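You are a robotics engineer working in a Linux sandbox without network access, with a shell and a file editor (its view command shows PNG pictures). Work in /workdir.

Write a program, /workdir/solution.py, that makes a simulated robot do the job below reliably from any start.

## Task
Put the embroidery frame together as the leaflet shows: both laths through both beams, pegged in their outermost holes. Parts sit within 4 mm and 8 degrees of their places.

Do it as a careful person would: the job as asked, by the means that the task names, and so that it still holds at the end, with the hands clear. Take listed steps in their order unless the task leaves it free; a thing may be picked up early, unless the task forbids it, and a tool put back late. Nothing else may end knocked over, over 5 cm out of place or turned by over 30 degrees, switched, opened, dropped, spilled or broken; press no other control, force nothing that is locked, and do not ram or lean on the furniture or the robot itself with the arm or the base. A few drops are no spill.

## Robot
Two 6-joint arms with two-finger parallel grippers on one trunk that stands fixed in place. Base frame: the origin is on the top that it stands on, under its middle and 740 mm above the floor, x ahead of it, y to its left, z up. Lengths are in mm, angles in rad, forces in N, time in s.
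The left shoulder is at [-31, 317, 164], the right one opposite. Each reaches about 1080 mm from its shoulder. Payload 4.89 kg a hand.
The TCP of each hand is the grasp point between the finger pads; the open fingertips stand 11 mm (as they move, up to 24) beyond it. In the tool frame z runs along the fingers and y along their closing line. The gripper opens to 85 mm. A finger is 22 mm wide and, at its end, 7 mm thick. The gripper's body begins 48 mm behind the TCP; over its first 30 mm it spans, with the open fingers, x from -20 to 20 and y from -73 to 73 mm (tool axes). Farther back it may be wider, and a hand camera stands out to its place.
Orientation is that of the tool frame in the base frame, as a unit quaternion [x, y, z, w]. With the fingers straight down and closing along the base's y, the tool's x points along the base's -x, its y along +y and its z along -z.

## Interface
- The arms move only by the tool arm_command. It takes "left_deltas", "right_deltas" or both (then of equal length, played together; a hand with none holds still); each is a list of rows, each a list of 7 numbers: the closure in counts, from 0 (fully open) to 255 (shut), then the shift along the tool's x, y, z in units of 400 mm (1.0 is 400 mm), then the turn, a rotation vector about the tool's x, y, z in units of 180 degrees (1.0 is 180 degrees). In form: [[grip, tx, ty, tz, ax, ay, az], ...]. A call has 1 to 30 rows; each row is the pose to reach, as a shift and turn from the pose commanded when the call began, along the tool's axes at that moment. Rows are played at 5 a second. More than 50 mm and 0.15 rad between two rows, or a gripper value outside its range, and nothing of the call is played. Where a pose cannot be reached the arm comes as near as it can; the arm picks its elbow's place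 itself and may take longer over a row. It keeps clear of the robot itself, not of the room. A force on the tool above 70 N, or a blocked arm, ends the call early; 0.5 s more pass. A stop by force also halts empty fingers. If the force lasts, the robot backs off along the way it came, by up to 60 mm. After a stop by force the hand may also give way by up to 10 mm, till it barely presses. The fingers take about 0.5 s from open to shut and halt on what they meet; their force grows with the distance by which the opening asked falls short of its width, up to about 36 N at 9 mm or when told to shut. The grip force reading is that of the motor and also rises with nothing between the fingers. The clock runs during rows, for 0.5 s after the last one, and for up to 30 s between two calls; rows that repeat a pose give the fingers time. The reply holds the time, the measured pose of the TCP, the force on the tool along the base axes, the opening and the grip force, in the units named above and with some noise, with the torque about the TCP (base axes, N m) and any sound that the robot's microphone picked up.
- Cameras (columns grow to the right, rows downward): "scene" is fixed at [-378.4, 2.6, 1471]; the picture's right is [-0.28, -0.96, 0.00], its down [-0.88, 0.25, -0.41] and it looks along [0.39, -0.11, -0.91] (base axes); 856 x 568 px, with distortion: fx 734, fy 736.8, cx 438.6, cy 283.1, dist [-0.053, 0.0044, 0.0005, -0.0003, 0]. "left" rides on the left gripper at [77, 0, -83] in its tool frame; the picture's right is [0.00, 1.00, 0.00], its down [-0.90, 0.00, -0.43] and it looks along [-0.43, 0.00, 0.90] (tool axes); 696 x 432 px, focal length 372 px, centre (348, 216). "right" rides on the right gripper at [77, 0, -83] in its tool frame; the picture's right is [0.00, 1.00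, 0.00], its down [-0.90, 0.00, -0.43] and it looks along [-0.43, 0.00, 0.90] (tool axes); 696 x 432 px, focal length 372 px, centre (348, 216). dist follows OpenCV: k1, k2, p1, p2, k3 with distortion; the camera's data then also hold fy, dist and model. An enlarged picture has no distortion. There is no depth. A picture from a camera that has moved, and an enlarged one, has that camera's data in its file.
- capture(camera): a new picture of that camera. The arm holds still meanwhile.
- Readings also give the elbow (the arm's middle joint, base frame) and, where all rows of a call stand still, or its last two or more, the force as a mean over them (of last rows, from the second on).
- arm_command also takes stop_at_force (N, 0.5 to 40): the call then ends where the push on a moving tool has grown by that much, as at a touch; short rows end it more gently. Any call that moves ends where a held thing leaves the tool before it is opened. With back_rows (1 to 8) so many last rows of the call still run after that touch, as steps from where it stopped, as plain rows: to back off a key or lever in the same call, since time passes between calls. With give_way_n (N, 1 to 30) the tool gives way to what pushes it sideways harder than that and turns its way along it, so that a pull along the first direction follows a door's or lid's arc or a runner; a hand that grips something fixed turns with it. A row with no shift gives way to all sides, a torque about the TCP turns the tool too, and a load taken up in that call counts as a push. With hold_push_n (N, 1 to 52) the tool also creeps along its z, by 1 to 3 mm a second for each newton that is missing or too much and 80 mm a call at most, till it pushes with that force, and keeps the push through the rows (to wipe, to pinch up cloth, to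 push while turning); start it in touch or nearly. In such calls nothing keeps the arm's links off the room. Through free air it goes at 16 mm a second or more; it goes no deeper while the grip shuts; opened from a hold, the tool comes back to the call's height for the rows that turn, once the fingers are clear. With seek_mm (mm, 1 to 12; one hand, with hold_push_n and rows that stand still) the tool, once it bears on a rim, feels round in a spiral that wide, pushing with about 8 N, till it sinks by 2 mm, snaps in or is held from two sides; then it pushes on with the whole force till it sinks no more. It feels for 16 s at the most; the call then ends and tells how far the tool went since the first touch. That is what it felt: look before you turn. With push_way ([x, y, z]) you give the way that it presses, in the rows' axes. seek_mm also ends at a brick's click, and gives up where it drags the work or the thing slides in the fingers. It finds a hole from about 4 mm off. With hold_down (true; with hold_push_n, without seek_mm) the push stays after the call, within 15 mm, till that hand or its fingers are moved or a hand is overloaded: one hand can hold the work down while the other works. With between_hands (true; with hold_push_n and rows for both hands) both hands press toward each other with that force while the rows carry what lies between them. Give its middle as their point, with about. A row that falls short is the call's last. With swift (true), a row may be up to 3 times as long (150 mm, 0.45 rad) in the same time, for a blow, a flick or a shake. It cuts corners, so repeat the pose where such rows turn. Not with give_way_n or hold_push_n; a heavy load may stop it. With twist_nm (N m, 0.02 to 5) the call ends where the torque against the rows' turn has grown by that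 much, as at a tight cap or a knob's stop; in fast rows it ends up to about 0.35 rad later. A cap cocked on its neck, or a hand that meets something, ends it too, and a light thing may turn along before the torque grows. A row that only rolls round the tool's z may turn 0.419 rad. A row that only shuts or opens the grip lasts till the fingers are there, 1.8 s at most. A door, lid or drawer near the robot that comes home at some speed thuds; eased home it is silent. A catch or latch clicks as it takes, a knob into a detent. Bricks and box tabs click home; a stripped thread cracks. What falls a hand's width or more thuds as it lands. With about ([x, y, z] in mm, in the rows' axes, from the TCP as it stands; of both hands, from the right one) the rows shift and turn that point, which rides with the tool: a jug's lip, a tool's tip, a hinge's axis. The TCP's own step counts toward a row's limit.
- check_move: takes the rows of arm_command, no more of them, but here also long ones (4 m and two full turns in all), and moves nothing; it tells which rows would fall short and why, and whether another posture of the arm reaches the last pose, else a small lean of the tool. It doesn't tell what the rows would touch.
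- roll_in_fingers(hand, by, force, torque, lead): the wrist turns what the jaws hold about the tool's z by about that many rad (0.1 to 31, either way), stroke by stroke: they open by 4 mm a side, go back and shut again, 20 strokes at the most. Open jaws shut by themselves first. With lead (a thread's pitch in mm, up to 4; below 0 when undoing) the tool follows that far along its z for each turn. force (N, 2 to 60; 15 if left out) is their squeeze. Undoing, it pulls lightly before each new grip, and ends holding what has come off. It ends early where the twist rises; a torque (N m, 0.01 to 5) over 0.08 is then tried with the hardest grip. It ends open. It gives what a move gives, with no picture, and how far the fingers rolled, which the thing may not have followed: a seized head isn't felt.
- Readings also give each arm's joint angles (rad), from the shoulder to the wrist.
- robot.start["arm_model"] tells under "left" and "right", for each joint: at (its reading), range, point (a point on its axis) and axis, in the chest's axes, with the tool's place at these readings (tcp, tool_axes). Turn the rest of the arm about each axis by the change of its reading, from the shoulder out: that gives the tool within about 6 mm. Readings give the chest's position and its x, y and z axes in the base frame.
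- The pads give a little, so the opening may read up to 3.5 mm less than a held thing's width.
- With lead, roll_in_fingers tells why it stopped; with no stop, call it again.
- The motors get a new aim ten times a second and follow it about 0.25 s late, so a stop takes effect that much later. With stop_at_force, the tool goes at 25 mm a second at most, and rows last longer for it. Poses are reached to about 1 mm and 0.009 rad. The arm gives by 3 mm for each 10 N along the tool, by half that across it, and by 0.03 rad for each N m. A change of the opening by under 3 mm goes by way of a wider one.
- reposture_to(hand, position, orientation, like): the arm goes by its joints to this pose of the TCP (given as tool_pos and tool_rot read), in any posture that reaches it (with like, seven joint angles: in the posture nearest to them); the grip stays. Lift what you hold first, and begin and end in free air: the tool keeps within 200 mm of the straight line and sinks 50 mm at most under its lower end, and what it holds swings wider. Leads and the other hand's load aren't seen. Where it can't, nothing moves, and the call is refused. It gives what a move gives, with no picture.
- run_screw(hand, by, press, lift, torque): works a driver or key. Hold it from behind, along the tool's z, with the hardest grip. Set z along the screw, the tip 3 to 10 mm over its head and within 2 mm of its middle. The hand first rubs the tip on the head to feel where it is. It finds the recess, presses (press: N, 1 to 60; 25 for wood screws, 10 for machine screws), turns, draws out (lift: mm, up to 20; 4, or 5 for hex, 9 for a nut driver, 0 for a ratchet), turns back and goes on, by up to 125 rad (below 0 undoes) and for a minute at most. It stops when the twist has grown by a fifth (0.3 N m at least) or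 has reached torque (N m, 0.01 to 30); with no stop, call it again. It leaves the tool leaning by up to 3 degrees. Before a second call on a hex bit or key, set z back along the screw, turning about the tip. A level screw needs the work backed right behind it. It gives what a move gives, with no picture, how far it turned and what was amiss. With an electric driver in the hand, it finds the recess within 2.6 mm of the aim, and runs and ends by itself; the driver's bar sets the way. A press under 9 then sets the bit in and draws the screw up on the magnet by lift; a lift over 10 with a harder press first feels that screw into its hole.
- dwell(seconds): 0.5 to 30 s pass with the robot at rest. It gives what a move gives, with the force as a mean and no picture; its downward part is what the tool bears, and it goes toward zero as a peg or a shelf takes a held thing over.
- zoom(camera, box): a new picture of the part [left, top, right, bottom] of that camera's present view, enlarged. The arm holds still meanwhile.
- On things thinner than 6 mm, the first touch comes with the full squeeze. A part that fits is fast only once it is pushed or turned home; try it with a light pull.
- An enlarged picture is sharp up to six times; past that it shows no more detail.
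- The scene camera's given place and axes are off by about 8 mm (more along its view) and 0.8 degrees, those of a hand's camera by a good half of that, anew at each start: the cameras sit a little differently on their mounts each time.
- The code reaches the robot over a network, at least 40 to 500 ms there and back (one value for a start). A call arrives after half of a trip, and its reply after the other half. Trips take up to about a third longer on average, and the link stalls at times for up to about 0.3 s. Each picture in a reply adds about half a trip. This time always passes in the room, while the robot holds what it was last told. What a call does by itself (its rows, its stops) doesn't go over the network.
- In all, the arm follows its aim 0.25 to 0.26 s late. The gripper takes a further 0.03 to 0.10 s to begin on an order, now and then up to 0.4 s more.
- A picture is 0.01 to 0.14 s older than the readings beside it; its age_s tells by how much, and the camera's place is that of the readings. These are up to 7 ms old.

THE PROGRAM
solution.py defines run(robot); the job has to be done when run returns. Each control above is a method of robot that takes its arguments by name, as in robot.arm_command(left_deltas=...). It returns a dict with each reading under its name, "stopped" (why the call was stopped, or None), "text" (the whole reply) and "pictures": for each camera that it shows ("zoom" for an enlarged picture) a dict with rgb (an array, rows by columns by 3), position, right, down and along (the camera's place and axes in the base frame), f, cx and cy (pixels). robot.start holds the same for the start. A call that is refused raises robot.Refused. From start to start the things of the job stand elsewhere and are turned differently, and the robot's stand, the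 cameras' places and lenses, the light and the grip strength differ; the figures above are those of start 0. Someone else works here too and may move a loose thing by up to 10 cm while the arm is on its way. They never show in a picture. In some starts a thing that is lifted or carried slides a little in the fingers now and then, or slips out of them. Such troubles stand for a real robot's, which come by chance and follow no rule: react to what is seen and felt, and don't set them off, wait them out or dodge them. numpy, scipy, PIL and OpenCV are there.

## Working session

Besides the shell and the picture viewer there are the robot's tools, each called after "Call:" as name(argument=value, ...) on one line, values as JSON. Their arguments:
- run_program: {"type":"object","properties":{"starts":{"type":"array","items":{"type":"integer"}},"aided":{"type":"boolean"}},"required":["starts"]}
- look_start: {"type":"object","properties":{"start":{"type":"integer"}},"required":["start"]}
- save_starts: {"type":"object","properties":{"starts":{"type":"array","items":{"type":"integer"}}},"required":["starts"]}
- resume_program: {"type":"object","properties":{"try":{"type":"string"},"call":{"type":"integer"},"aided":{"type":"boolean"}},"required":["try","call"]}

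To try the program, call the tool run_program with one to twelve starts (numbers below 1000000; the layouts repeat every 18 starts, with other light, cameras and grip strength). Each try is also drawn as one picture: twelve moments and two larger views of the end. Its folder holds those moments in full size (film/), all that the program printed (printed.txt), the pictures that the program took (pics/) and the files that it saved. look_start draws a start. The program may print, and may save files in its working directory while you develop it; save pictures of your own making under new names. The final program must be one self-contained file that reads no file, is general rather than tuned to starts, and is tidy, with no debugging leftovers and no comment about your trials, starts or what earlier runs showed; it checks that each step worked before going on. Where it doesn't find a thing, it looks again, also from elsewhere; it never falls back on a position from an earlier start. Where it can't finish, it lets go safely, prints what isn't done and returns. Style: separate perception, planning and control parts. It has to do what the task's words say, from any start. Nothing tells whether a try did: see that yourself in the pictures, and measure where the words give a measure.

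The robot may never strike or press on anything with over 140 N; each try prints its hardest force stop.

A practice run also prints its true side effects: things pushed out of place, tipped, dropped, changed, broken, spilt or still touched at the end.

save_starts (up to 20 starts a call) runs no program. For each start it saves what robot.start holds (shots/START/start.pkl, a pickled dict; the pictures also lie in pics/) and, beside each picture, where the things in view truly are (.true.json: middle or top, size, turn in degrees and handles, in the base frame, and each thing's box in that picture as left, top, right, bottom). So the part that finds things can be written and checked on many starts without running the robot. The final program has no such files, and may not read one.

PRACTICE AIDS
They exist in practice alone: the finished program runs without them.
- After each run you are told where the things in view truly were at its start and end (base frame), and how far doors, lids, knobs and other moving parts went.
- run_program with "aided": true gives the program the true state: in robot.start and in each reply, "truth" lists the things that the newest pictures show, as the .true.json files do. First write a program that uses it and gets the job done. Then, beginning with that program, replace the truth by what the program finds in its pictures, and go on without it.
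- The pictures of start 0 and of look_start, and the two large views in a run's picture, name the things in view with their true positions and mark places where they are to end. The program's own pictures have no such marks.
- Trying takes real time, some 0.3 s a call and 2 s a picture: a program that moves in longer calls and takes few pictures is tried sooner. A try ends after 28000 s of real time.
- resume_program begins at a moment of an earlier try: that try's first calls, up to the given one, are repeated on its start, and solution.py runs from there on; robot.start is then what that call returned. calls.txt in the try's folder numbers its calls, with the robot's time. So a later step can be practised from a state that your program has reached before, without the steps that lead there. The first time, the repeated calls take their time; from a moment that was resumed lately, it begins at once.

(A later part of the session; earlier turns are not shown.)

Call:
run_program(starts=[4,5,7,9,11,12], aided=true)

```text
start 4: the program crashed; ended at 1035 s after 600 calls; force stops 0; side effects: none; picture: runs/048_start4/film.png
truly, at the start (base frame, mm): frame beam middle [101.0, 155.0, 13.0], turned -89.0 degrees; frame lath middle [106.0, -161.0, 24.0], turned -90.0 degrees; frame lath middle [106.0, -213.0, 24.0], turned -90.0 degrees; brass peg middle [30.0, -271.0, 32.0], turned 90.0 degrees; brass peg middle [80.0, -271.0, 32.0], turned 90.0 degrees; brass peg middle [130.0, -271.0, 32.0], turned 90.0 degrees; brass peg middle [180.0, -271.0, 32.0], turned 90.0 degrees; frame leaflet middle [443.0, 65.0, 133.0], turned -72.0 degrees; yellow t-shirt middle [322.0, -444.0, 9.0], its own corners (two of the hem, then the upper outer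 ends) [[388.0, -323.0, 2.0], [381.0, -324.0, 16.0], [459.0, -425.0, 9.0], [468.0, -435.0, 10.0]], the middle of its top edge [226.0, -347.0, 23.0], 32% lying open
truly, at the end (base frame, mm): frame beam middle [100.0, 151.0, 13.0], turned -90.0 degrees; frame lath middle [78.0, -159.0, 24.0], turned -90.0 degrees; frame lath middle [106.0, -159.0, 32.0], turned -90.0 degrees; brass peg middle [30.0, -271.0, 32.0], turned 90.0 degrees; brass peg middle [80.0, -271.0, 32.0], turned 90.0 degrees; brass peg middle [130.0, -271.0, 32.0], turned 90.0 degrees; brass peg middle [180.0, -271.0, 32.0], turned 90.0 degrees; lath board middle [106.0, -216.0, 17.0], turned -90.0 degrees; yellow t-shirt middle [322.0, -444.0, 9.0], its own corners (two of the hem, then the upper outer ends) [[388.0, -323.0, 2.0], [381.0, -324.0, 16.0], [459.0, -425.0, 9.0], [468.0, -435.0, 10.0]], the middle of its top edge [226.0, -347.0, 23.0], 32% lying open; frame leaflet middle [443.0, 65.0, 133.0], turned -72.0 degrees
ray([ 231.76, -160.08,   31.82]), way=array([ 1., -0., -0.])) [106.76 -159.94 46.17 | -0.06 0.00 0.00] <80 -160 24 y-90 t0> <107 -160 32 y-90 t0>
#583 1008s STOP right [105.30 -159.00 46.20 | 0.00 0.00 0.11] for [106.00 -160.80 14.69 | -0.26 -0.10 0.01]  (right hand): the force on the tool changed by as much as  [ 0.7  0.6 -0.4]
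#594 1026s beams (100.45 150.98 0.45d z26.0) (100.16 182.96 0.46d z26.0) rel [-0.04 31.98] <100 151 13 y-90 t0> <100 183 13 y-90 t0>
#597 1029s return lath Rod(tip=array([ 230.5 , -159.67,   31.73]), way=array([ 1., -0., -0.])) [105.50 -159.52 45.97 | -0.07 0.00 0.00] <78 -159 24 y-90 t0> <106 -159 32 y-90 t0>
Traceback (most recent call last):
  File "solution.py", line 1562, in run
    Assembly(robot).work()
    ~~~~~~~~~~~~~~~~~~~~^^
  File "solution.py", line 1554, in work
    while steps and (mark(10 - len(steps), self) or self.attempt(*steps[0][1:])):
                                                    ~~~~~~~~~~~~^^^^^^^^^^^^^^^
  File "solution.py", line 1539, in attempt
    step(*arguments)
    ~~~~^^^^^^^^^^^^
  File "solution.py", line 1359, in fit_lath
    depth = self.gather_laths(number)
  File "solution.py", line 1269, in gather_laths
    self.return_lath(lath, threading, places[max(set(range(len(places))) - set(racked))])
    ~~~~~~~~~~~~~~~~^^^^^^^^^^^^^^^^^^^^^^^^^^^^^^^^^^^^^^^^^^^^^^^^^^^^^^^^^^^^^^^^^^^^^
  File "solution.py", line 1243, in return_lath
    hand.approach(grip, 32, short=lath_grip_leeway(lath, grip))
    ~~~~~~~~~~~~~^^^^^^^^^^^^^^^^^^^^^^^^^^^^^^^^^^^^^^^^^^^^^^
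  File "solution.py", line 1020, in approach
    if not self.shift([0, 0, goal[2] - self.pose[2]], limit=5):
           ~~~~~~~~~~^^^^^^^^^^^^^^^^^^^^^^^^^^^^^^^^^^^^^^^^^
  File "solution.py", line 1006, in shift
    return self.play(path_through([self.aim, goal], step) + [goal], **options)
           ~~~~~~~~~^^^^^^^^^^^^^^^^^^^^^^^^^^^^^^^^^^^^^^^^^^^^^^^^^^^^^^^^^^
  File "solution.py", line 962, in play
    self.reading = self.robot.arm_command(**self.rows(path[1:]), **options)
                   ^^^^^^^^^^^^^^^^^^^^^^
  File "solution.py", line 1621, in _limited
    if CALLS[0]<0: raise SystemError('dev call budget spent')
                   ^^^^^^^^^^^^^^^^^^^^^^^^^^^^^^^^^^^^^^^^^^
SystemError: dev call budget spent

start 5: the program crashed; ended at 381 s after 221 calls; force stops 0; side effects: frame beam a is still touched; frame beam b is still touched; picture: runs/048_start5/film.png
truly, at the start (base frame, mm): frame beam middle [94.0, 142.0, 13.0], turned -100.0 degrees; frame beam middle [100.0, 294.0, 13.0], turned -85.0 degrees; frame lath middle [106.0, -155.0, 24.0], turned -92.0 degrees; frame lath middle [104.0, -207.0, 24.0], turned -92.0 degrees; brass peg middle [27.0, -262.0, 32.0], turned 88.0 degrees; brass peg middle [77.0, -264.0, 32.0], turned 88.0 degrees; brass peg middle [127.0, -266.0, 32.0], turned 88.0 degrees; brass peg middle [177.0, -268.0, 32.0], turned 88.0 degrees; frame leaflet middle [416.0, 44.0, 133.0], turned -79.0 degrees; yellow t-shirt middle [322.0, -444.0, 9.0], its own corners (two of the hem, then the upper outer ends) [[388.0, -323.0, 2.0], [381.0, -324.0, 16.0], [459.0, -425.0, 9.0], [468.0, -435.0, 10.0]], the middle of its top edge [226.0, -347.0, 23.0], 32% lying open; lath board middle [104.0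, -210.0, 17.0], turned -92.0 degrees
truly, at the end (base frame, mm): frame beam middle [120.0, 229.0, 13.0], turned -82.0 degrees; frame beam middle [116.0, 261.0, 13.0], turned -82.0 degrees; frame lath middle [37.0, 151.0, 12.0], turned -171.0 degrees; frame lath middle [223.0, 186.0, 12.0], turned -171.0 degrees; brass peg middle [27.0, -262.0, 32.0], turned 88.0 degrees; brass peg middle [77.0, -264.0, 32.0], turned 88.0 degrees; brass peg middle [127.0, -266.0, 32.0], turned 88.0 degrees; brass peg middle [177.0, -268.0, 32.0], turned 88.0 degrees; pink scarf middle [345.0, 508.0, 18.0], its own corners [[384.0, 483.0, 1.0], [445.0, 590.0, 1.0], [250.0, 601.0, 1.0], [215.0, 441.0, 1.0]], 37% lying open; frame leaflet middle [416.0, 44.0, 133.0], turned -79.0 degrees; lath board middle [104.0, -210.0, 17.0], turned -92.0 degrees
ck [-0.01 -1.21  0.33] 0.05
#138 246s track [ 0.13 -0.08  0.06] 0.08
#142 255s enter 0.3 True 83.11449880833537 12.500507031807807 [-0.2  0.  -0.5]
#147 261s depth 83.16699378984553 (194.16 95.40 -89.47d z16.0) <106 -155 24 y-92 t0> <194 95 12 y-180 t1>
#147 261s MARK 3
#158 294s sight (121.50 225.73 10.16d z26.0) (115.82 256.97 10.07d z26.0) <122 226 13 y-80 t0> <116 257 13 y-80 t0>
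#168 309s track [ 0.04  0.07 -0.53] 0.0
#170 314s track [ 0.06 -0.24  1.45] -0.0
#175 321s STOP right [45.40 108.50 28.80 | -79.83 27.53 0.10] for [43.84 117.89 29.10 | -79.81 27.58 0.28]  (right hand): the force on the tool changed by as much as  [0.4 0.2 0.5]
#175 321s enter 0.3 False 2.7883876852570246 12.943656135140635 [0.4 0.2 0.5]
#177 322s track [-0.16  0.05  0.09] -0.0
#182 329s STOP right [44.80 113.00 29.80 | -80.36 27.85 0.20] for [44.22 116.96 30.01 | -80.23 27.89 0.29]  (right hand): the force on the tool changed by as much as  [-0.5  0.2  0.3]
#182 329s enter 1.5 False 7.482132066349056 14.535787379793843 [-0.5  0.2  0.3]
#184 331s track [ 0.11 -0.02 -0.06] 0.0
#190 340s enter -0.9 True 41.54405866890471 12.68215879260088 [ 0.1 -0.9  0.6]
#195 346s depth 41.93156972986425 (44.76 111.28 -80.14d z16.0) <45 111 9 y-170 t2> <223 186 12 y-171 t1>
#200 353s grip [46.35 102.10 30.45 | -80.14 28.00 0.00]
#203 358s stroke 81.9923824439498 [-0.6 -7.4 -0.4]
#208 364s depth 76.01027806072739 (38.17 144.74 -80.81d z16.0) <38 144 12 y-171 t1> <223 186 12 y-172 t1>
#213 371s grip [39.66 135.54 30.45 | -80.81 28.00 0.00]
#216 375s stroke 83.19860891407146 [ 1.3 -0.4 -0.7]
#221 381s depth 82.82644245210966 (36.76 151.41 -80.83d z16.0) <37 151 12 y-171 t1> <223 186 12 y-171 t1>
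#221 381s MARK 4
Traceback (most recent call last):
  File "solution.py", line 1562, in run
    Assembly(robot).work()
    ~~~~~~~~~~~~~~~~~~~~^^
  File "solution.py", line 1554, in work
    while steps and (mark(10 - len(steps), self) or self.attempt(*steps[0][1:])):
                                                    ~~~~~~~~~~~~^^^^^^^^^^^^^^^
  File "solution.py", line 1539, in attempt
    step(*arguments)
    ~~~~^^^^^^^^^^^^
  File "solution.py", line 1649, in <lambda>
    Assembly.clear_for_pegs=lambda s: 1/0
                                      ~^~
ZeroDivisionError: division by zero

start 7: the program crashed; ended at 995 s after 600 calls; force stops 0; side effects: none; picture: runs/048_start7/film.png
truly, at the start (base frame, mm): frame beam middle [124.0, 145.0, 13.0], turned -95.0 degrees; frame beam middle [92.0, 297.0, 13.0], turned -87.0 degrees; frame lath middle [132.0, -162.0, 24.0], turned -91.0 degrees; frame lath middle [131.0, -214.0, 24.0], turned -91.0 degrees; brass peg middle [56.0, -271.0, 32.0], turned 89.0 degrees; brass peg middle [106.0, -272.0, 32.0], turned 89.0 degrees; brass peg middle [156.0, -272.0, 32.0], turned 89.0 degrees; brass peg middle [206.0, -273.0, 32.0], turned 89.0 degrees; frame leaflet middle [389.0, -23.0, 133.0], turned -90.0 degrees; lath board middle [131.0, -217.0, 17.0], turned -91.0 degrees
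truly, at the end (base frame, mm): frame beam middle [100.0, 154.0, 13.0], turned -90.0 degrees; frame beam middle [101.0, 186.0, 13.0], turned -90.0 degrees; frame lath middle [133.0, -162.0, 24.0], turned -91.0 degrees; frame lath middle [133.0, -162.0, 32.0], turned -91.0 degrees; brass peg middle [56.0, -271.0, 32.0], turned 89.0 degrees; brass peg middle [106.0, -272.0, 32.0], turned 89.0 degrees; brass peg middle [156.0, -272.0, 32.0], turned 89.0 degrees; brass peg middle [206.0, -273.0, 32.0], turned 89.0 degrees; lath board middle [132.0, -217.0, 17.0], turned -91.0 degrees; frame leaflet middle [389.0, -23.0, 133.0], turned -90.0 degrees; yellow t-shirt middle [322.0, -444.0, 9.0], its own corners (two of the hem, then the upper outer ends) [[388.0, -323.0, 2.0], [381.0, -324.0, 16.0], [459.0, -425.0, 9.0], [468.0, -435.0, 10.0]], the middle of its top edge [226.0, -347.0, 23.0], 32% lying open
03 0.01]  (right hand): the force on the tool changed by as much as  [0.1 0.3 0.7]
#567 942s beams (99.97 154.02 -0.12d z26.0) (100.58 185.94 -0.09d z26.0) rel [ 0.54 31.92] <100 154 13 y-90 t0> <101 186 13 y-90 t0>
#570 945s return lath Rod(tip=array([ 257.63, -163.72,   31.86]), way=array([ 1.  , -0.02,  0.  ])) [132.65 -161.84 45.85 | -0.86 0.00 0.00] <133 -162 24 y-91 t0> <133 -162 32 y-91 t0>
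#577 958s STOP right [131.80 -162.10 46.00 | -0.80 0.23 -0.11] for [132.16 -161.94 14.85 | -0.83 0.06 -0.01]  (right hand): the force on the tool changed by as much as  [ 0.9  0.  -0.5]
#588 976s beams (100.15 154.10 -0.14d z26.0) (100.67 185.99 -0.07d z26.0) rel [ 0.44 31.89] <100 154 13 y-90 t0> <101 186 13 y-90 t0>
#591 979s return lath Rod(tip=array([ 257.64, -163.88,   31.83]), way=array([ 1.  , -0.01,  0.  ])) [132.66 -162.02 45.91 | -0.85 0.00 0.00] <133 -162 24 y-91 t0> <133 -162 32 y-91 t0>
#598 992s STOP right [132.20 -162.30 46.60 | -0.57 0.12 -0.11] for [132.14 -162.12 15.01 | -0.82 0.02 -0.01]  (right hand): the force on the tool changed by as much as  [-0.5 -0.1 -0.4]
Traceback (most recent call last):
  File "solution.py", line 1562, in run
    Assembly(robot).work()
    ~~~~~~~~~~~~~~~~~~~~^^
  File "solution.py", line 1554, in work
    while steps and (mark(10 - len(steps), self) or self.attempt(*steps[0][1:])):
                                                    ~~~~~~~~~~~~^^^^^^^^^^^^^^^
  File "solution.py", line 1539, in attempt
    step(*arguments)
    ~~~~^^^^^^^^^^^^
  File "solution.py", line 1359, in fit_lath
    depth = self.gather_laths(number)
  File "solution.py", line 1255, in gather_laths
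    for view in self.views(LATH_VIEWS):
                ~~~~~~~~~~^^^^^^^^^^^^
  File "solution.py", line 1098, in views
    self.right.set_gap(85)
    ~~~~~~~~~~~~~~~~~~^^^^
  File "solution.py", line 1044, in set_gap
    self.play([self.aim] * 3)
    ~~~~~~~~~^^^^^^^^^^^^^^^^
  File "solution.py", line 962, in play
    self.reading = self.robot.arm_command(**self.rows(path[1:]), **options)
                   ^^^^^^^^^^^^^^^^^^^^^^
  File "solution.py", line 1621, in _limited
    if CALLS[0]<0: raise SystemError('dev call budget spent')
                   ^^^^^^^^^^^^^^^^^^^^^^^^^^^^^^^^^^^^^^^^^^
SystemError: dev call budget spent

start 9: the program crashed; ended at 713 s after 391 calls; force stops 0; side effects: frame beam a is still touched; frame beam b is still touched; picture: runs/048_start9/film.png
truly, at the start (base frame, mm): frame beam middle [99.0, 138.0, 13.0], turned -95.0 degrees; frame beam middle [92.0, 261.0, 13.0], turned -63.0 degrees; frame lath middle [108.0, -161.0, 24.0], turned -92.0 degrees; frame lath middle [106.0, -213.0, 24.0], turned -92.0 degrees; brass peg middle [29.0, -268.0, 32.0], turned 88.0 degrees; brass peg middle [79.0, -270.0, 32.0], turned 88.0 degrees; brass peg middle [129.0, -271.0, 32.0], turned 88.0 degrees; brass peg middle [179.0, -273.0, 32.0], turned 88.0 degrees; frame leaflet middle [408.0, 32.0, 133.0], turned -90.0 degrees; yellow t-shirt middle [322.0, -444.0, 9.0], its own corners (two of the hem, then the upper outer ends) [[388.0, -323.0, 2.0], [381.0, -324.0, 16.0], [459.0, -425.0, 9.0], [468.0, -435.0, 10.0]], the middle of its top edge [226.0, -347.0, 23.0], 32% lying open
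truly, at the end (base frame, mm): frame beam middle [122.0, 228.0, 13.0], turned -81.0 degrees; frame beam middle [117.0, 260.0, 13.0], turned -81.0 degrees; frame lath middle [38.0, 155.0, 12.0], turned -170.0 degrees; frame lath middle [226.0, 186.0, 12.0], turned -170.0 degrees; brass peg middle [29.0, -268.0, 32.0], turned 88.0 degrees; brass peg middle [79.0, -270.0, 32.0], turned 88.0 degrees; brass peg middle [129.0, -271.0, 32.0], turned 88.0 degrees; brass peg middle [179.0, -273.0, 32.0], turned 88.0 degrees; pink scarf middle [345.0, 508.0, 18.0], its own corners [[384.0, 483.0, 1.0], [445.0, 590.0, 1.0], [250.0, 601.0, 1.0], [215.0, 441.0, 1.0]], 37% lying open; frame leaflet middle [408.0, 32.0, 133.0], turned -90.0 degrees; lath board middle [106.0, -215.0, 17.0], turned -92.0 degrees
 thing left the tool; the commanded pose is now the measured one
#309 570s TROUBLE <123 227 13 y-80 t0> <117 259 13 y-80 t0> <161 -47 8 y-152 t2> <227 186 12 y-169 t1> <29 -268 32 y88 t0> <79 -270 32 y88 t0> <129 -271 32 y88 t0> <179 -273 32 y88 t0>
#317 590s pegs [array([  29.11, -267.6 ]), array([  77.74, -269.64]), array([ 128.62, -271.55]), array([ 178.26, -273.37])] [] <29 -268 32 y88 t0> <79 -270 32 y88 t0> <129 -271 32 y88 t0> <179 -273 32 y88 t0>
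#325 604s beams (122.78 227.08 9.67d z26.0) (117.41 258.62 9.67d z26.0) rel [ 0.01 31.99] <123 227 13 y-80 t0> <117 259 13 y-80 t0>
#328 607s return lath Rod(tip=array([ 220.95, -156.93,   12.88]), way=array([ 0.48, -0.88,  0.04])) [161.43 -47.10 25.31 | -61.55 0.00 0.00] <161 -47 8 y-152 t2> <227 186 12 y-170 t1>
#336 624s STOP right [107.40 -160.90 41.20 | -2.64 2.29 0.28] for [108.20 -160.69 14.69 | -2.24 2.04 0.01] 1 (right hand): the force on the tool changed by as much as [0.1 0.3 0.7]
#343 634s beams (122.68 227.04 9.68d z26.0) (117.30 258.60 9.69d z26.0) rel [ 0.01 32.01] <123 227 13 y-80 t0> <117 259 13 y-80 t0>
#353 660s sight (122.07 227.85 9.43d z26.0) (116.78 259.36 9.43d z26.0) <122 228 13 y-80 t0> <117 259 13 y-80 t0>
#363 675s track [ 0.07 -0.1   0.29] -0.05
#365 680s track [-0.02 -0.12  0.17] -0.0
#371 689s enter 0.3 True 42.3153519836241 13.122077267885349 [ 0.  -0.7  0.3]
#376 694s depth 42.37283982474943 (44.01 114.89 -80.64d z16.0) <44 115 10 y-171 t2> <226 186 12 y-170 t1>
#383 703s grip [45.52 105.69 30.45 | -80.64 28.00 0.00]
#386 707s stroke 82.83573632601889 [ 0.   0.4 -0.1]
#391 713s depth 82.58972643047704 (37.82 154.63 -80.58d z16.0) <38 155 12 y-170 t1> <226 186 12 y-170 t1>
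#391 713s MARK 4
Traceback (most recent call last):
  File "solution.py", line 1562, in run
    Assembly(robot).work()
    ~~~~~~~~~~~~~~~~~~~~^^
  File "solution.py", line 1554, in work
    while steps and (mark(10 - len(steps), self) or self.attempt(*steps[0][1:])):
                                                    ~~~~~~~~~~~~^^^^^^^^^^^^^^^
  File "solution.py", line 1539, in attempt
    step(*arguments)
    ~~~~^^^^^^^^^^^^
  File "solution.py", line 1649, in <lambda>
    Assembly.clear_for_pegs=lambda s: 1/0
                                      ~^~
ZeroDivisionError: division by zero

start 11: the program crashed; ended at 344 s after 201 calls; force stops 0; side effects: frame beam a is still touched; frame beam b is still touched; picture: runs/048_start11/film.png
truly, at the start (base frame, mm): frame beam middle [93.0, 120.0, 13.0], turned -81.0 degrees; frame beam middle [89.0, 283.0, 13.0], turned -67.0 degrees; frame lath middle [108.0, -160.0, 24.0], turned -90.0 degrees; frame lath middle [108.0, -212.0, 24.0], turned -90.0 degrees; brass peg middle [33.0, -270.0, 32.0], turned 90.0 degrees; brass peg middle [83.0, -270.0, 32.0], turned 90.0 degrees; brass peg middle [133.0, -270.0, 32.0], turned 90.0 degrees; frame leaflet middle [394.0, 62.0, 133.0], turned -98.0 degrees; yellow t-shirt middle [322.0, -444.0, 9.0], its own corners (two of the hem, then the upper outer ends) [[388.0, -323.0, 2.0], [381.0, -324.0, 16.0], [459.0, -425.0, 9.0], [468.0, -435.0, 10.0]], the middle of its top edge [226.0, -347.0, 23.0], 32% lying open
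truly, at the end (base frame, mm): frame beam middle [122.0, 228.0, 13.0], turned -80.0 degrees; frame beam middle [116.0, 260.0, 13.0], turned -80.0 degrees; frame lath middle [38.0, 154.0, 12.0], turned -170.0 degrees; frame lath middle [224.0, 187.0, 12.0], turned -171.0 degrees; frame leaflet middle [394.0, 62.0, 133.0], turned -98.0 degrees; pink scarf middle [345.0, 508.0, 18.0], its own corners [[384.0, 483.0, 1.0], [445.0, 590.0, 1.0], [250.0, 601.0, 1.0], [215.0, 441.0, 1.0]], 37% lying open; disc middle [168.0, 240.0, -325.0], turned 90.0 degrees; brass pressure washer middle [168.0, 300.0, -323.0], turned 90.0 degrees; lath board middle [108.0, -214.0, 17.0], turned -90.0 degrees; disc middle [168.0, 180.0, -325.0], turned 90.0 degrees; peg board middle [198.0, 240.0, -332.0], turned -90.0 degrees; green service block middle [198.0, 40.0, -294.0], turned -90.0 degrees
 FORCED DROP lath [101.38 -130.00 74.96 | -16.86 28.01 0.01]
Trouble: forced drop
#122 205s TROUBLE <122 227 13 y-80 t0> <117 259 13 y-80 t0> <137 -139 19 y-109 t7> <225 187 12 y-171 t1> <33 -270 32 y90 t0> <83 -270 32 y90 t0> <133 -270 32 y90 t0>
#130 223s pegs [array([  33.45, -270.07]), array([  82.55, -270.36]), array([ 133.46, -270.2 ]), array([ 183.07, -270.08])] [] <33 -270 32 y90 t0> <83 -270 32 y90 t0> <133 -270 32 y90 t0> <183 -270 32 y90 t0>
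#138 238s beams (122.31 227.68 9.72d z26.0) (116.89 259.20 9.73d z26.0) rel [-0.02 31.99] <122 228 13 y-80 t0> <117 259 13 y-80 t0>
#141 241s return lath Rod(tip=array([ 19.71, -97.82,   3.21]), way=array([-0.94,  0.33, -0.12])) [136.80 -138.83 32.67 | -19.30 0.00 0.00] <137 -139 19 y-109 t7> <225 187 12 y-171 t1>
#151 258s STOP right [110.90 -159.80 37.10 | -0.22 7.11 -0.10] for [110.09 -160.14 14.60 | -0.02 7.06 -0.01] 1 (right hand): the force on the tool changed by as much as [-0.7  0.7  0.4]
#158 268s beams (122.18 227.50 9.74d z26.0) (116.74 259.04 9.74d z26.0) rel [-0.02 32.  ] <122 228 13 y-80 t0> <117 259 13 y-80 t0>
#165 291s sight (121.75 227.98 9.78d z26.0) (116.40 259.53 9.81d z26.0) <122 228 13 y-80 t0> <116 260 13 y-80 t0>
#175 306s track [-0.18  0.7  -0.1 ] -0.0
#177 311s track [0.16 0.01 0.18] -0.0
#183 320s enter 0.3 True 42.06341203523585 12.528757553264686 [ 0.7 -0.6  0.5]
#188 326s depth 42.63559613527928 (44.24 114.78 -80.63d z16.0) <44 114 10 y-171 t2> <224 187 12 y-171 t1>
#193 333s grip [45.75 105.59 30.45 | -80.63 28.00 0.00]
#196 338s stroke 83.40674043234338 [ 0.9  0.1 -1.1]
#201 344s depth 83.15403837801037 (37.61 154.76 -80.34d z16.0) <38 154 12 y-170 t1> <224 187 12 y-171 t1>
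#201 344s MARK 4
Traceback (most recent call last):
  File "solution.py", line 1562, in run
    Assembly(robot).work()
    ~~~~~~~~~~~~~~~~~~~~^^
  File "solution.py", line 1554, in work
    while steps and (mark(10 - len(steps), self) or self.attempt(*steps[0][1:])):
                                                    ~~~~~~~~~~~~^^^^^^^^^^^^^^^
  File "solution.py", line 1539, in attempt
    step(*arguments)
    ~~~~^^^^^^^^^^^^
  File "solution.py", line 1649, in <lambda>
    Assembly.clear_for_pegs=lambda s: 1/0
                                      ~^~
ZeroDivisionError: division by zero

start 12: the program crashed; ended at 571 s after 323 calls; force stops 0; side effects: frame beam a is still touched; frame beam b is still touched; picture: runs/048_start12/film.png
truly, at the start (base frame, mm): frame beam middle [84.0, 143.0, 13.0], turned -107.0 degrees; frame beam middle [92.0, 285.0, 13.0], turned -72.0 degrees; frame lath middle [110.0, -158.0, 24.0], turned -90.0 degrees; frame lath middle [109.0, -210.0, 24.0], turned -90.0 degrees; brass peg middle [34.0, -268.0, 32.0], turned 90.0 degrees; brass peg middle [84.0, -268.0, 32.0], turned 90.0 degrees; brass peg middle [134.0, -268.0, 32.0], turned 90.0 degrees; brass peg middle [184.0, -269.0, 32.0], turned 90.0 degrees; frame leaflet middle [416.0, 102.0, 133.0], turned -103.0 degrees; yellow t-shirt middle [322.0, -444.0, 9.0], its own corners (two of the hem, then the upper outer ends) [[388.0, -323.0, 2.0], [381.0, -324.0, 16.0], [459.0, -425.0, 9.0], [468.0, -435.0, 10.0]], the middle of its top edge [226.0, -347.0, 23.0], 32% lying open
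truly, at the end (base frame, mm): frame beam middle [123.0, 227.0, 13.0], turned -80.0 degrees; frame beam middle [117.0, 259.0, 13.0], turned -80.0 degrees; frame lath middle [40.0, 153.0, 12.0], turned -170.0 degrees; frame lath middle [226.0, 186.0, 12.0], turned -171.0 degrees; brass peg middle [34.0, -268.0, 32.0], turned 90.0 degrees; frame leaflet middle [416.0, 102.0, 133.0], turned -103.0 degrees; pink scarf middle [345.0, 508.0, 18.0], its own corners [[384.0, 483.0, 1.0], [445.0, 590.0, 1.0], [250.0, 601.0, 1.0], [215.0, 441.0, 1.0]], 37% lying open; black thumb nut middle [228.0, 240.0, -320.0], turned 90.0 degrees; cone spring middle [228.0, 300.0, -319.0], turned 90.0 degrees; disc middle [168.0, 240.0, -325.0], turned 90.0 degrees; lath board middle [109.0, -213.0, 17.0], turned -90.0 degrees; brass pressure washer middle [168.0, 300.0, -323.0], turned 90.0 degrees; disc middle [168.0, 180.0, -325.0], turned 90.0 degrees; peg board middle [198.0, 240.0, -332.0], turned -90.0 degrees; green drum bead middle [322.0, 311.0, -326.0], turned 90.0 degrees; stone spacer middle [322.0, 255.0, -332.0], turned 90.0 degrees
68 32 y90 t0> <84 -268 32 y90 t0> <134 -268 32 y90 t0> <184 -269 32 y90 t0>
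#227 399s beams (95.38 151.07 -0.12d z26.0) (95.46 183.08 -0.14d z26.0) rel [ 0.02 32.02] <95 151 13 y-90 t0> <95 183 13 y-90 t0>
#230 402s return lath Rod(tip=array([191.55, 133.51,   4.05]), way=array([0.02, 1.  , 0.  ])) [188.72 0.30 27.62 | -91.22 20.00 0.00] <110 -158 24 y-91 t0> <189 8 4 y179 t0>
#238 421s STOP right [116.50 -210.90 47.50 | -0.34 19.92 -0.06] for [116.55 -210.10 16.38 | -0.54 19.85 0.00] 1 (right hand): the force on the tool changed by as much as [0.3 0.4 1.1]
#245 430s beams (95.30 151.10 -0.09d z26.0) (95.44 183.08 -0.11d z26.0) rel [ 0.09 31.97] <95 151 13 y-90 t0> <95 183 13 y-90 t0>
#253 453s sight (94.99 151.58 -0.22d z26.0) (95.05 183.28 -0.09d z26.0) <95 152 13 y-90 t0> <95 184 13 y-90 t0>
#261 465s track [ 0.01 -0.16 -0.13] 0.03
#263 470s track [ 0.04 -0.1   0.02] 0.01
#269 480s enter 0.3 True 83.40306311922733 13.550163225939393 [-0.6  0.2 -1.5]
#274 486s depth 83.59148334993267 (189.48 93.77 -90.27d z16.0) <110 -158 24 y-91 t0> <189 94 12 y180 t1>
#274 486s MARK 3
#286 519s sight (122.78 227.15 9.67d z26.0) (117.38 258.66 9.71d z26.0) <123 227 13 y-80 t0> <118 259 13 y-80 t0>
#296 533s track [-0.08 -0.22 -0.01] -0.0
#298 538s track [ 0.06 -0.04 -0.07] 0.0
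#303 546s enter 0.3 True 41.77429704219787 13.226373101940514 [-1.5 -0.1  0. ]
#308 552s depth 42.23045810412029 (45.48 113.73 -80.27d z16.0) <45 113 10 y-170 t2> <226 185 12 y-171 t1>
#315 560s grip [47.05 104.54 30.45 | -80.27 28.00 0.00]
#318 565s stroke 82.77135753761716 [ 0.7 -0.1 -0.5]
#323 571s depth 82.28493868657273 (39.70 153.38 -80.06d z16.0) <40 153 12 y-170 t1> <226 186 12 y-171 t1>
#323 571s MARK 4
Traceback (most recent call last):
  File "solution.py", line 1562, in run
    Assembly(robot).work()
    ~~~~~~~~~~~~~~~~~~~~^^
  File "solution.py", line 1554, in work
    while steps and (mark(10 - len(steps), self) or self.attempt(*steps[0][1:])):
                                                    ~~~~~~~~~~~~^^^^^^^^^^^^^^^
  File "solution.py", line 1539, in attempt
    step(*arguments)
    ~~~~^^^^^^^^^^^^
  File "solution.py", line 1649, in <lambda>
    Assembly.clear_for_pegs=lambda s: 1/0
                                      ~^~
ZeroDivisionError: division by zero
```

```bash
cd /workdir; ls; wc -l src/*.py; ls -d 04* 05* 2>/dev/null; cat mk.sh; cat dev/s.sh; cat dev/dbg.py; cat dev/force.py
```

```text
dev
mk.sh
pics
runs
shots
solution.py
src
start0
summ.py
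  123 src/a_head.py
  426 src/b_perception.py
  368 src/c_planning.py
  162 src/d_control.py
  483 src/e_job.py
 1562 total
#!/bin/sh
# development build; ./mk.sh RUN CALL FILE builds a resume script
cd /workdir; cat src/a_head.py src/b_perception.py src/c_planning.py src/d_control.py src/e_job.py dev/dbg.py > solution.py
if [ -n "$1" ]; then echo "STATE=$(grep "^($2," runs/$1/marks.txt | tail -1)" >> solution.py; cat $3 >> solution.py; fi
python -c "import solution"
#!/bin/sh
# short view of a run's log: RUN FROM COUNT
grep -v "^#[0-9]* [0-9]*s \(pegs\|beams\|depth\|TROUBLE\|sight\|track\|cal\|held\|grip \|stroke\)" /workdir/runs/$1/printed.txt | sed 's/ (right hand): the force on the tool changed by as much as//; s/array//g; s/<[0-9]* -2[67][0-9] 3[12] y[-0-9]* t0> *//g; s/  */ /g' | awk -v a=${2:-0} '{n=substr($1,2)+0; if($1!~/^#/) n=p; p=n; if(n>=a) print}' | head -${3:-60} | cut -c1-${4:-190}

import pickle,time
np.set_printoptions(precision=2,suppress=True,linewidth=220)
class Spy:
    def __init__(s,r): s._r=r; s.start=r.start; s.Refused=r.Refused; s.n=0; s.truth=None; s.t=0; s.pics=[]
    def __getattr__(s,k):
        f=getattr(s._r,k)
        def g(**kw):
            o=f(**kw); s.n+=1; s.t=o.get('t',s.t)
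            if 'truth' in o: s.truth=o['truth']
            if 'thud' in o['text'] or 'sound' in o['text'] or 'heard' in o['text']: log('SOUND',[l for l in o['text'].split('\n') if 'thud' in l or 'sound' in l or 'heard' in l])
            return o
        return g
SPY=[None]
def spy(robot):
    SPY[0]=Spy(robot); return SPY[0]
def log(*a): print('#%d %.0fs'%(SPY[0].n,SPY[0].t),*a)
def fb(b): return None if b is None else '(%.2f %.2f %.2fd z%.1f)'%(*b.centre,np.degrees(b.angle),b.top)
def fp(p): return '[%.2f %.2f %.2f | %.2f %.2f %.2f]'%(*p[:3],*np.degrees(p[3:]))
def tr(name):
    T=SPY[0].truth or []
    T=T['things'] if isinstance(T,dict) else T
    return ' '.join('<%.0f %.0f %.0f y%.0f t%.0f>'%(*t['centre'],t['yaw'],t['tilt']) for t in T if name in t['name'] and 'board' not in t['name'])
def plain(v):
    if isinstance(v,np.ndarray): return ('A',v.tolist())
    if isinstance(v,(Bar,Rod,Grasp,Camera,Hand)): return (type(v).__name__,{k:plain(x) for k,x in vars(v).items() if k not in('robot','reading')})
    if isinstance(v,(list,tuple)): return ('L',[plain(x) for x in v])
    if isinstance(v,dict): return ('D',[(plain(k),plain(x)) for k,x in v.items()])
    if isinstance(v,(np.floating,np.integer)): return v.item()
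    return v if v is None or isinstance(v,(int,float,str,bool)) else None
def rich(v,robot):
    if not isinstance(v,tuple): return v
    k,x=v
    if k=='A': return np.array(x)
    if k=='L': return [rich(e,robot) for e in x]
    if k=='D': return {(tuple(rich(a,robot)) if isinstance(a,tuple) else a):rich(b,robot) for a,b in x}
    o=object.__new__(globals()[k]); vars(o).update({n:rich(e,robot) for n,e in x.items()})
    if k=='Hand': o.robot,o.reading=robot,robot.start
    return o
def mark(name,job):
    log('MARK',name); open('marks.txt','a').write(repr((SPY[0].n,name,{k:plain(v) for k,v in vars(job).items() if k!='robot'}))+'\n')
def restore(robot,state):
    robot=spy(robot); robot.n=state[0]; job=Assembly(robot); vars(job).update({k:rich(v,robot) for k,v in state[2].items()}); return job
def chk(H,p):
    try: t=H.robot.check_move(**H.rows([p]))['text']
    except H.robot.Refused as e: t='REFUSED '+str(e)
    return t
def ok(H,p):
    t=chk(H,p); return 'Y' if 'every row is in reach' in t else 'b' if "robot's body" in t else 'o' if 'other arm' in t else '?'

BUDGET=[5]
def limit():
    BUDGET[0]-=1; return BUDGET[0]<0
class Spent(BaseException): pass
CALLS=[1000]
_ga=Spy.__getattr__
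def _limited(s,k):
    CALLS[0]-=1
    if CALLS[0]<0: raise SystemError('dev call budget spent')
    return _ga(s,k)
Spy.__getattr__=_limited

# dev only: lets go of a carried thing at a random moment
import random
DROPS=dict(peg=NPEG,lath=NLATH); RNG=[None]
_travel=Hand.travel
def travel(s,*goals,step=45.0):
    import inspect
    who=inspect.stack()[1].function
    kind='peg' if who=='put_peg' and len(goals)>3 else 'lath' if who=='thread_lath' else None
    if RNG[0] is None: RNG[0]=random.Random(repr(s.robot.start['left_contact_force'])+repr(s.robot.start['right_contact_force']))
    if kind and DROPS[kind]>0 and RNG[0].random()<CHANCE[kind] and s.aim[1]<-100:
        DROPS[kind]-=1
        rows=path_through([s.aim,*goals],step); k=max(2,int(RNG[0].uniform(0.1,1.0)*len(rows))); rows=(rows+[rows[-1]]*3)[:k+2]
        if len(rows)>30:
            if not s.play(rows[:-20]): raise Trouble('slip')
            k-=len(rows)-20; rows=rows[-20:]
        r=s.rows(rows)
        for x in r['right_deltas'][k:]: x[0]=120
        s.reading=s.robot.arm_command(**r); s.aim=rows[-1]; s.aim=s.pose; s.grip=120; s.set_gap(0)
        log('FORCED DROP',kind,fp(rows[k-1]))
        raise Trouble('forced drop')
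    return _travel(s,*goals,step=step)
Hand.travel=travel
BUDGET[0]=12
```

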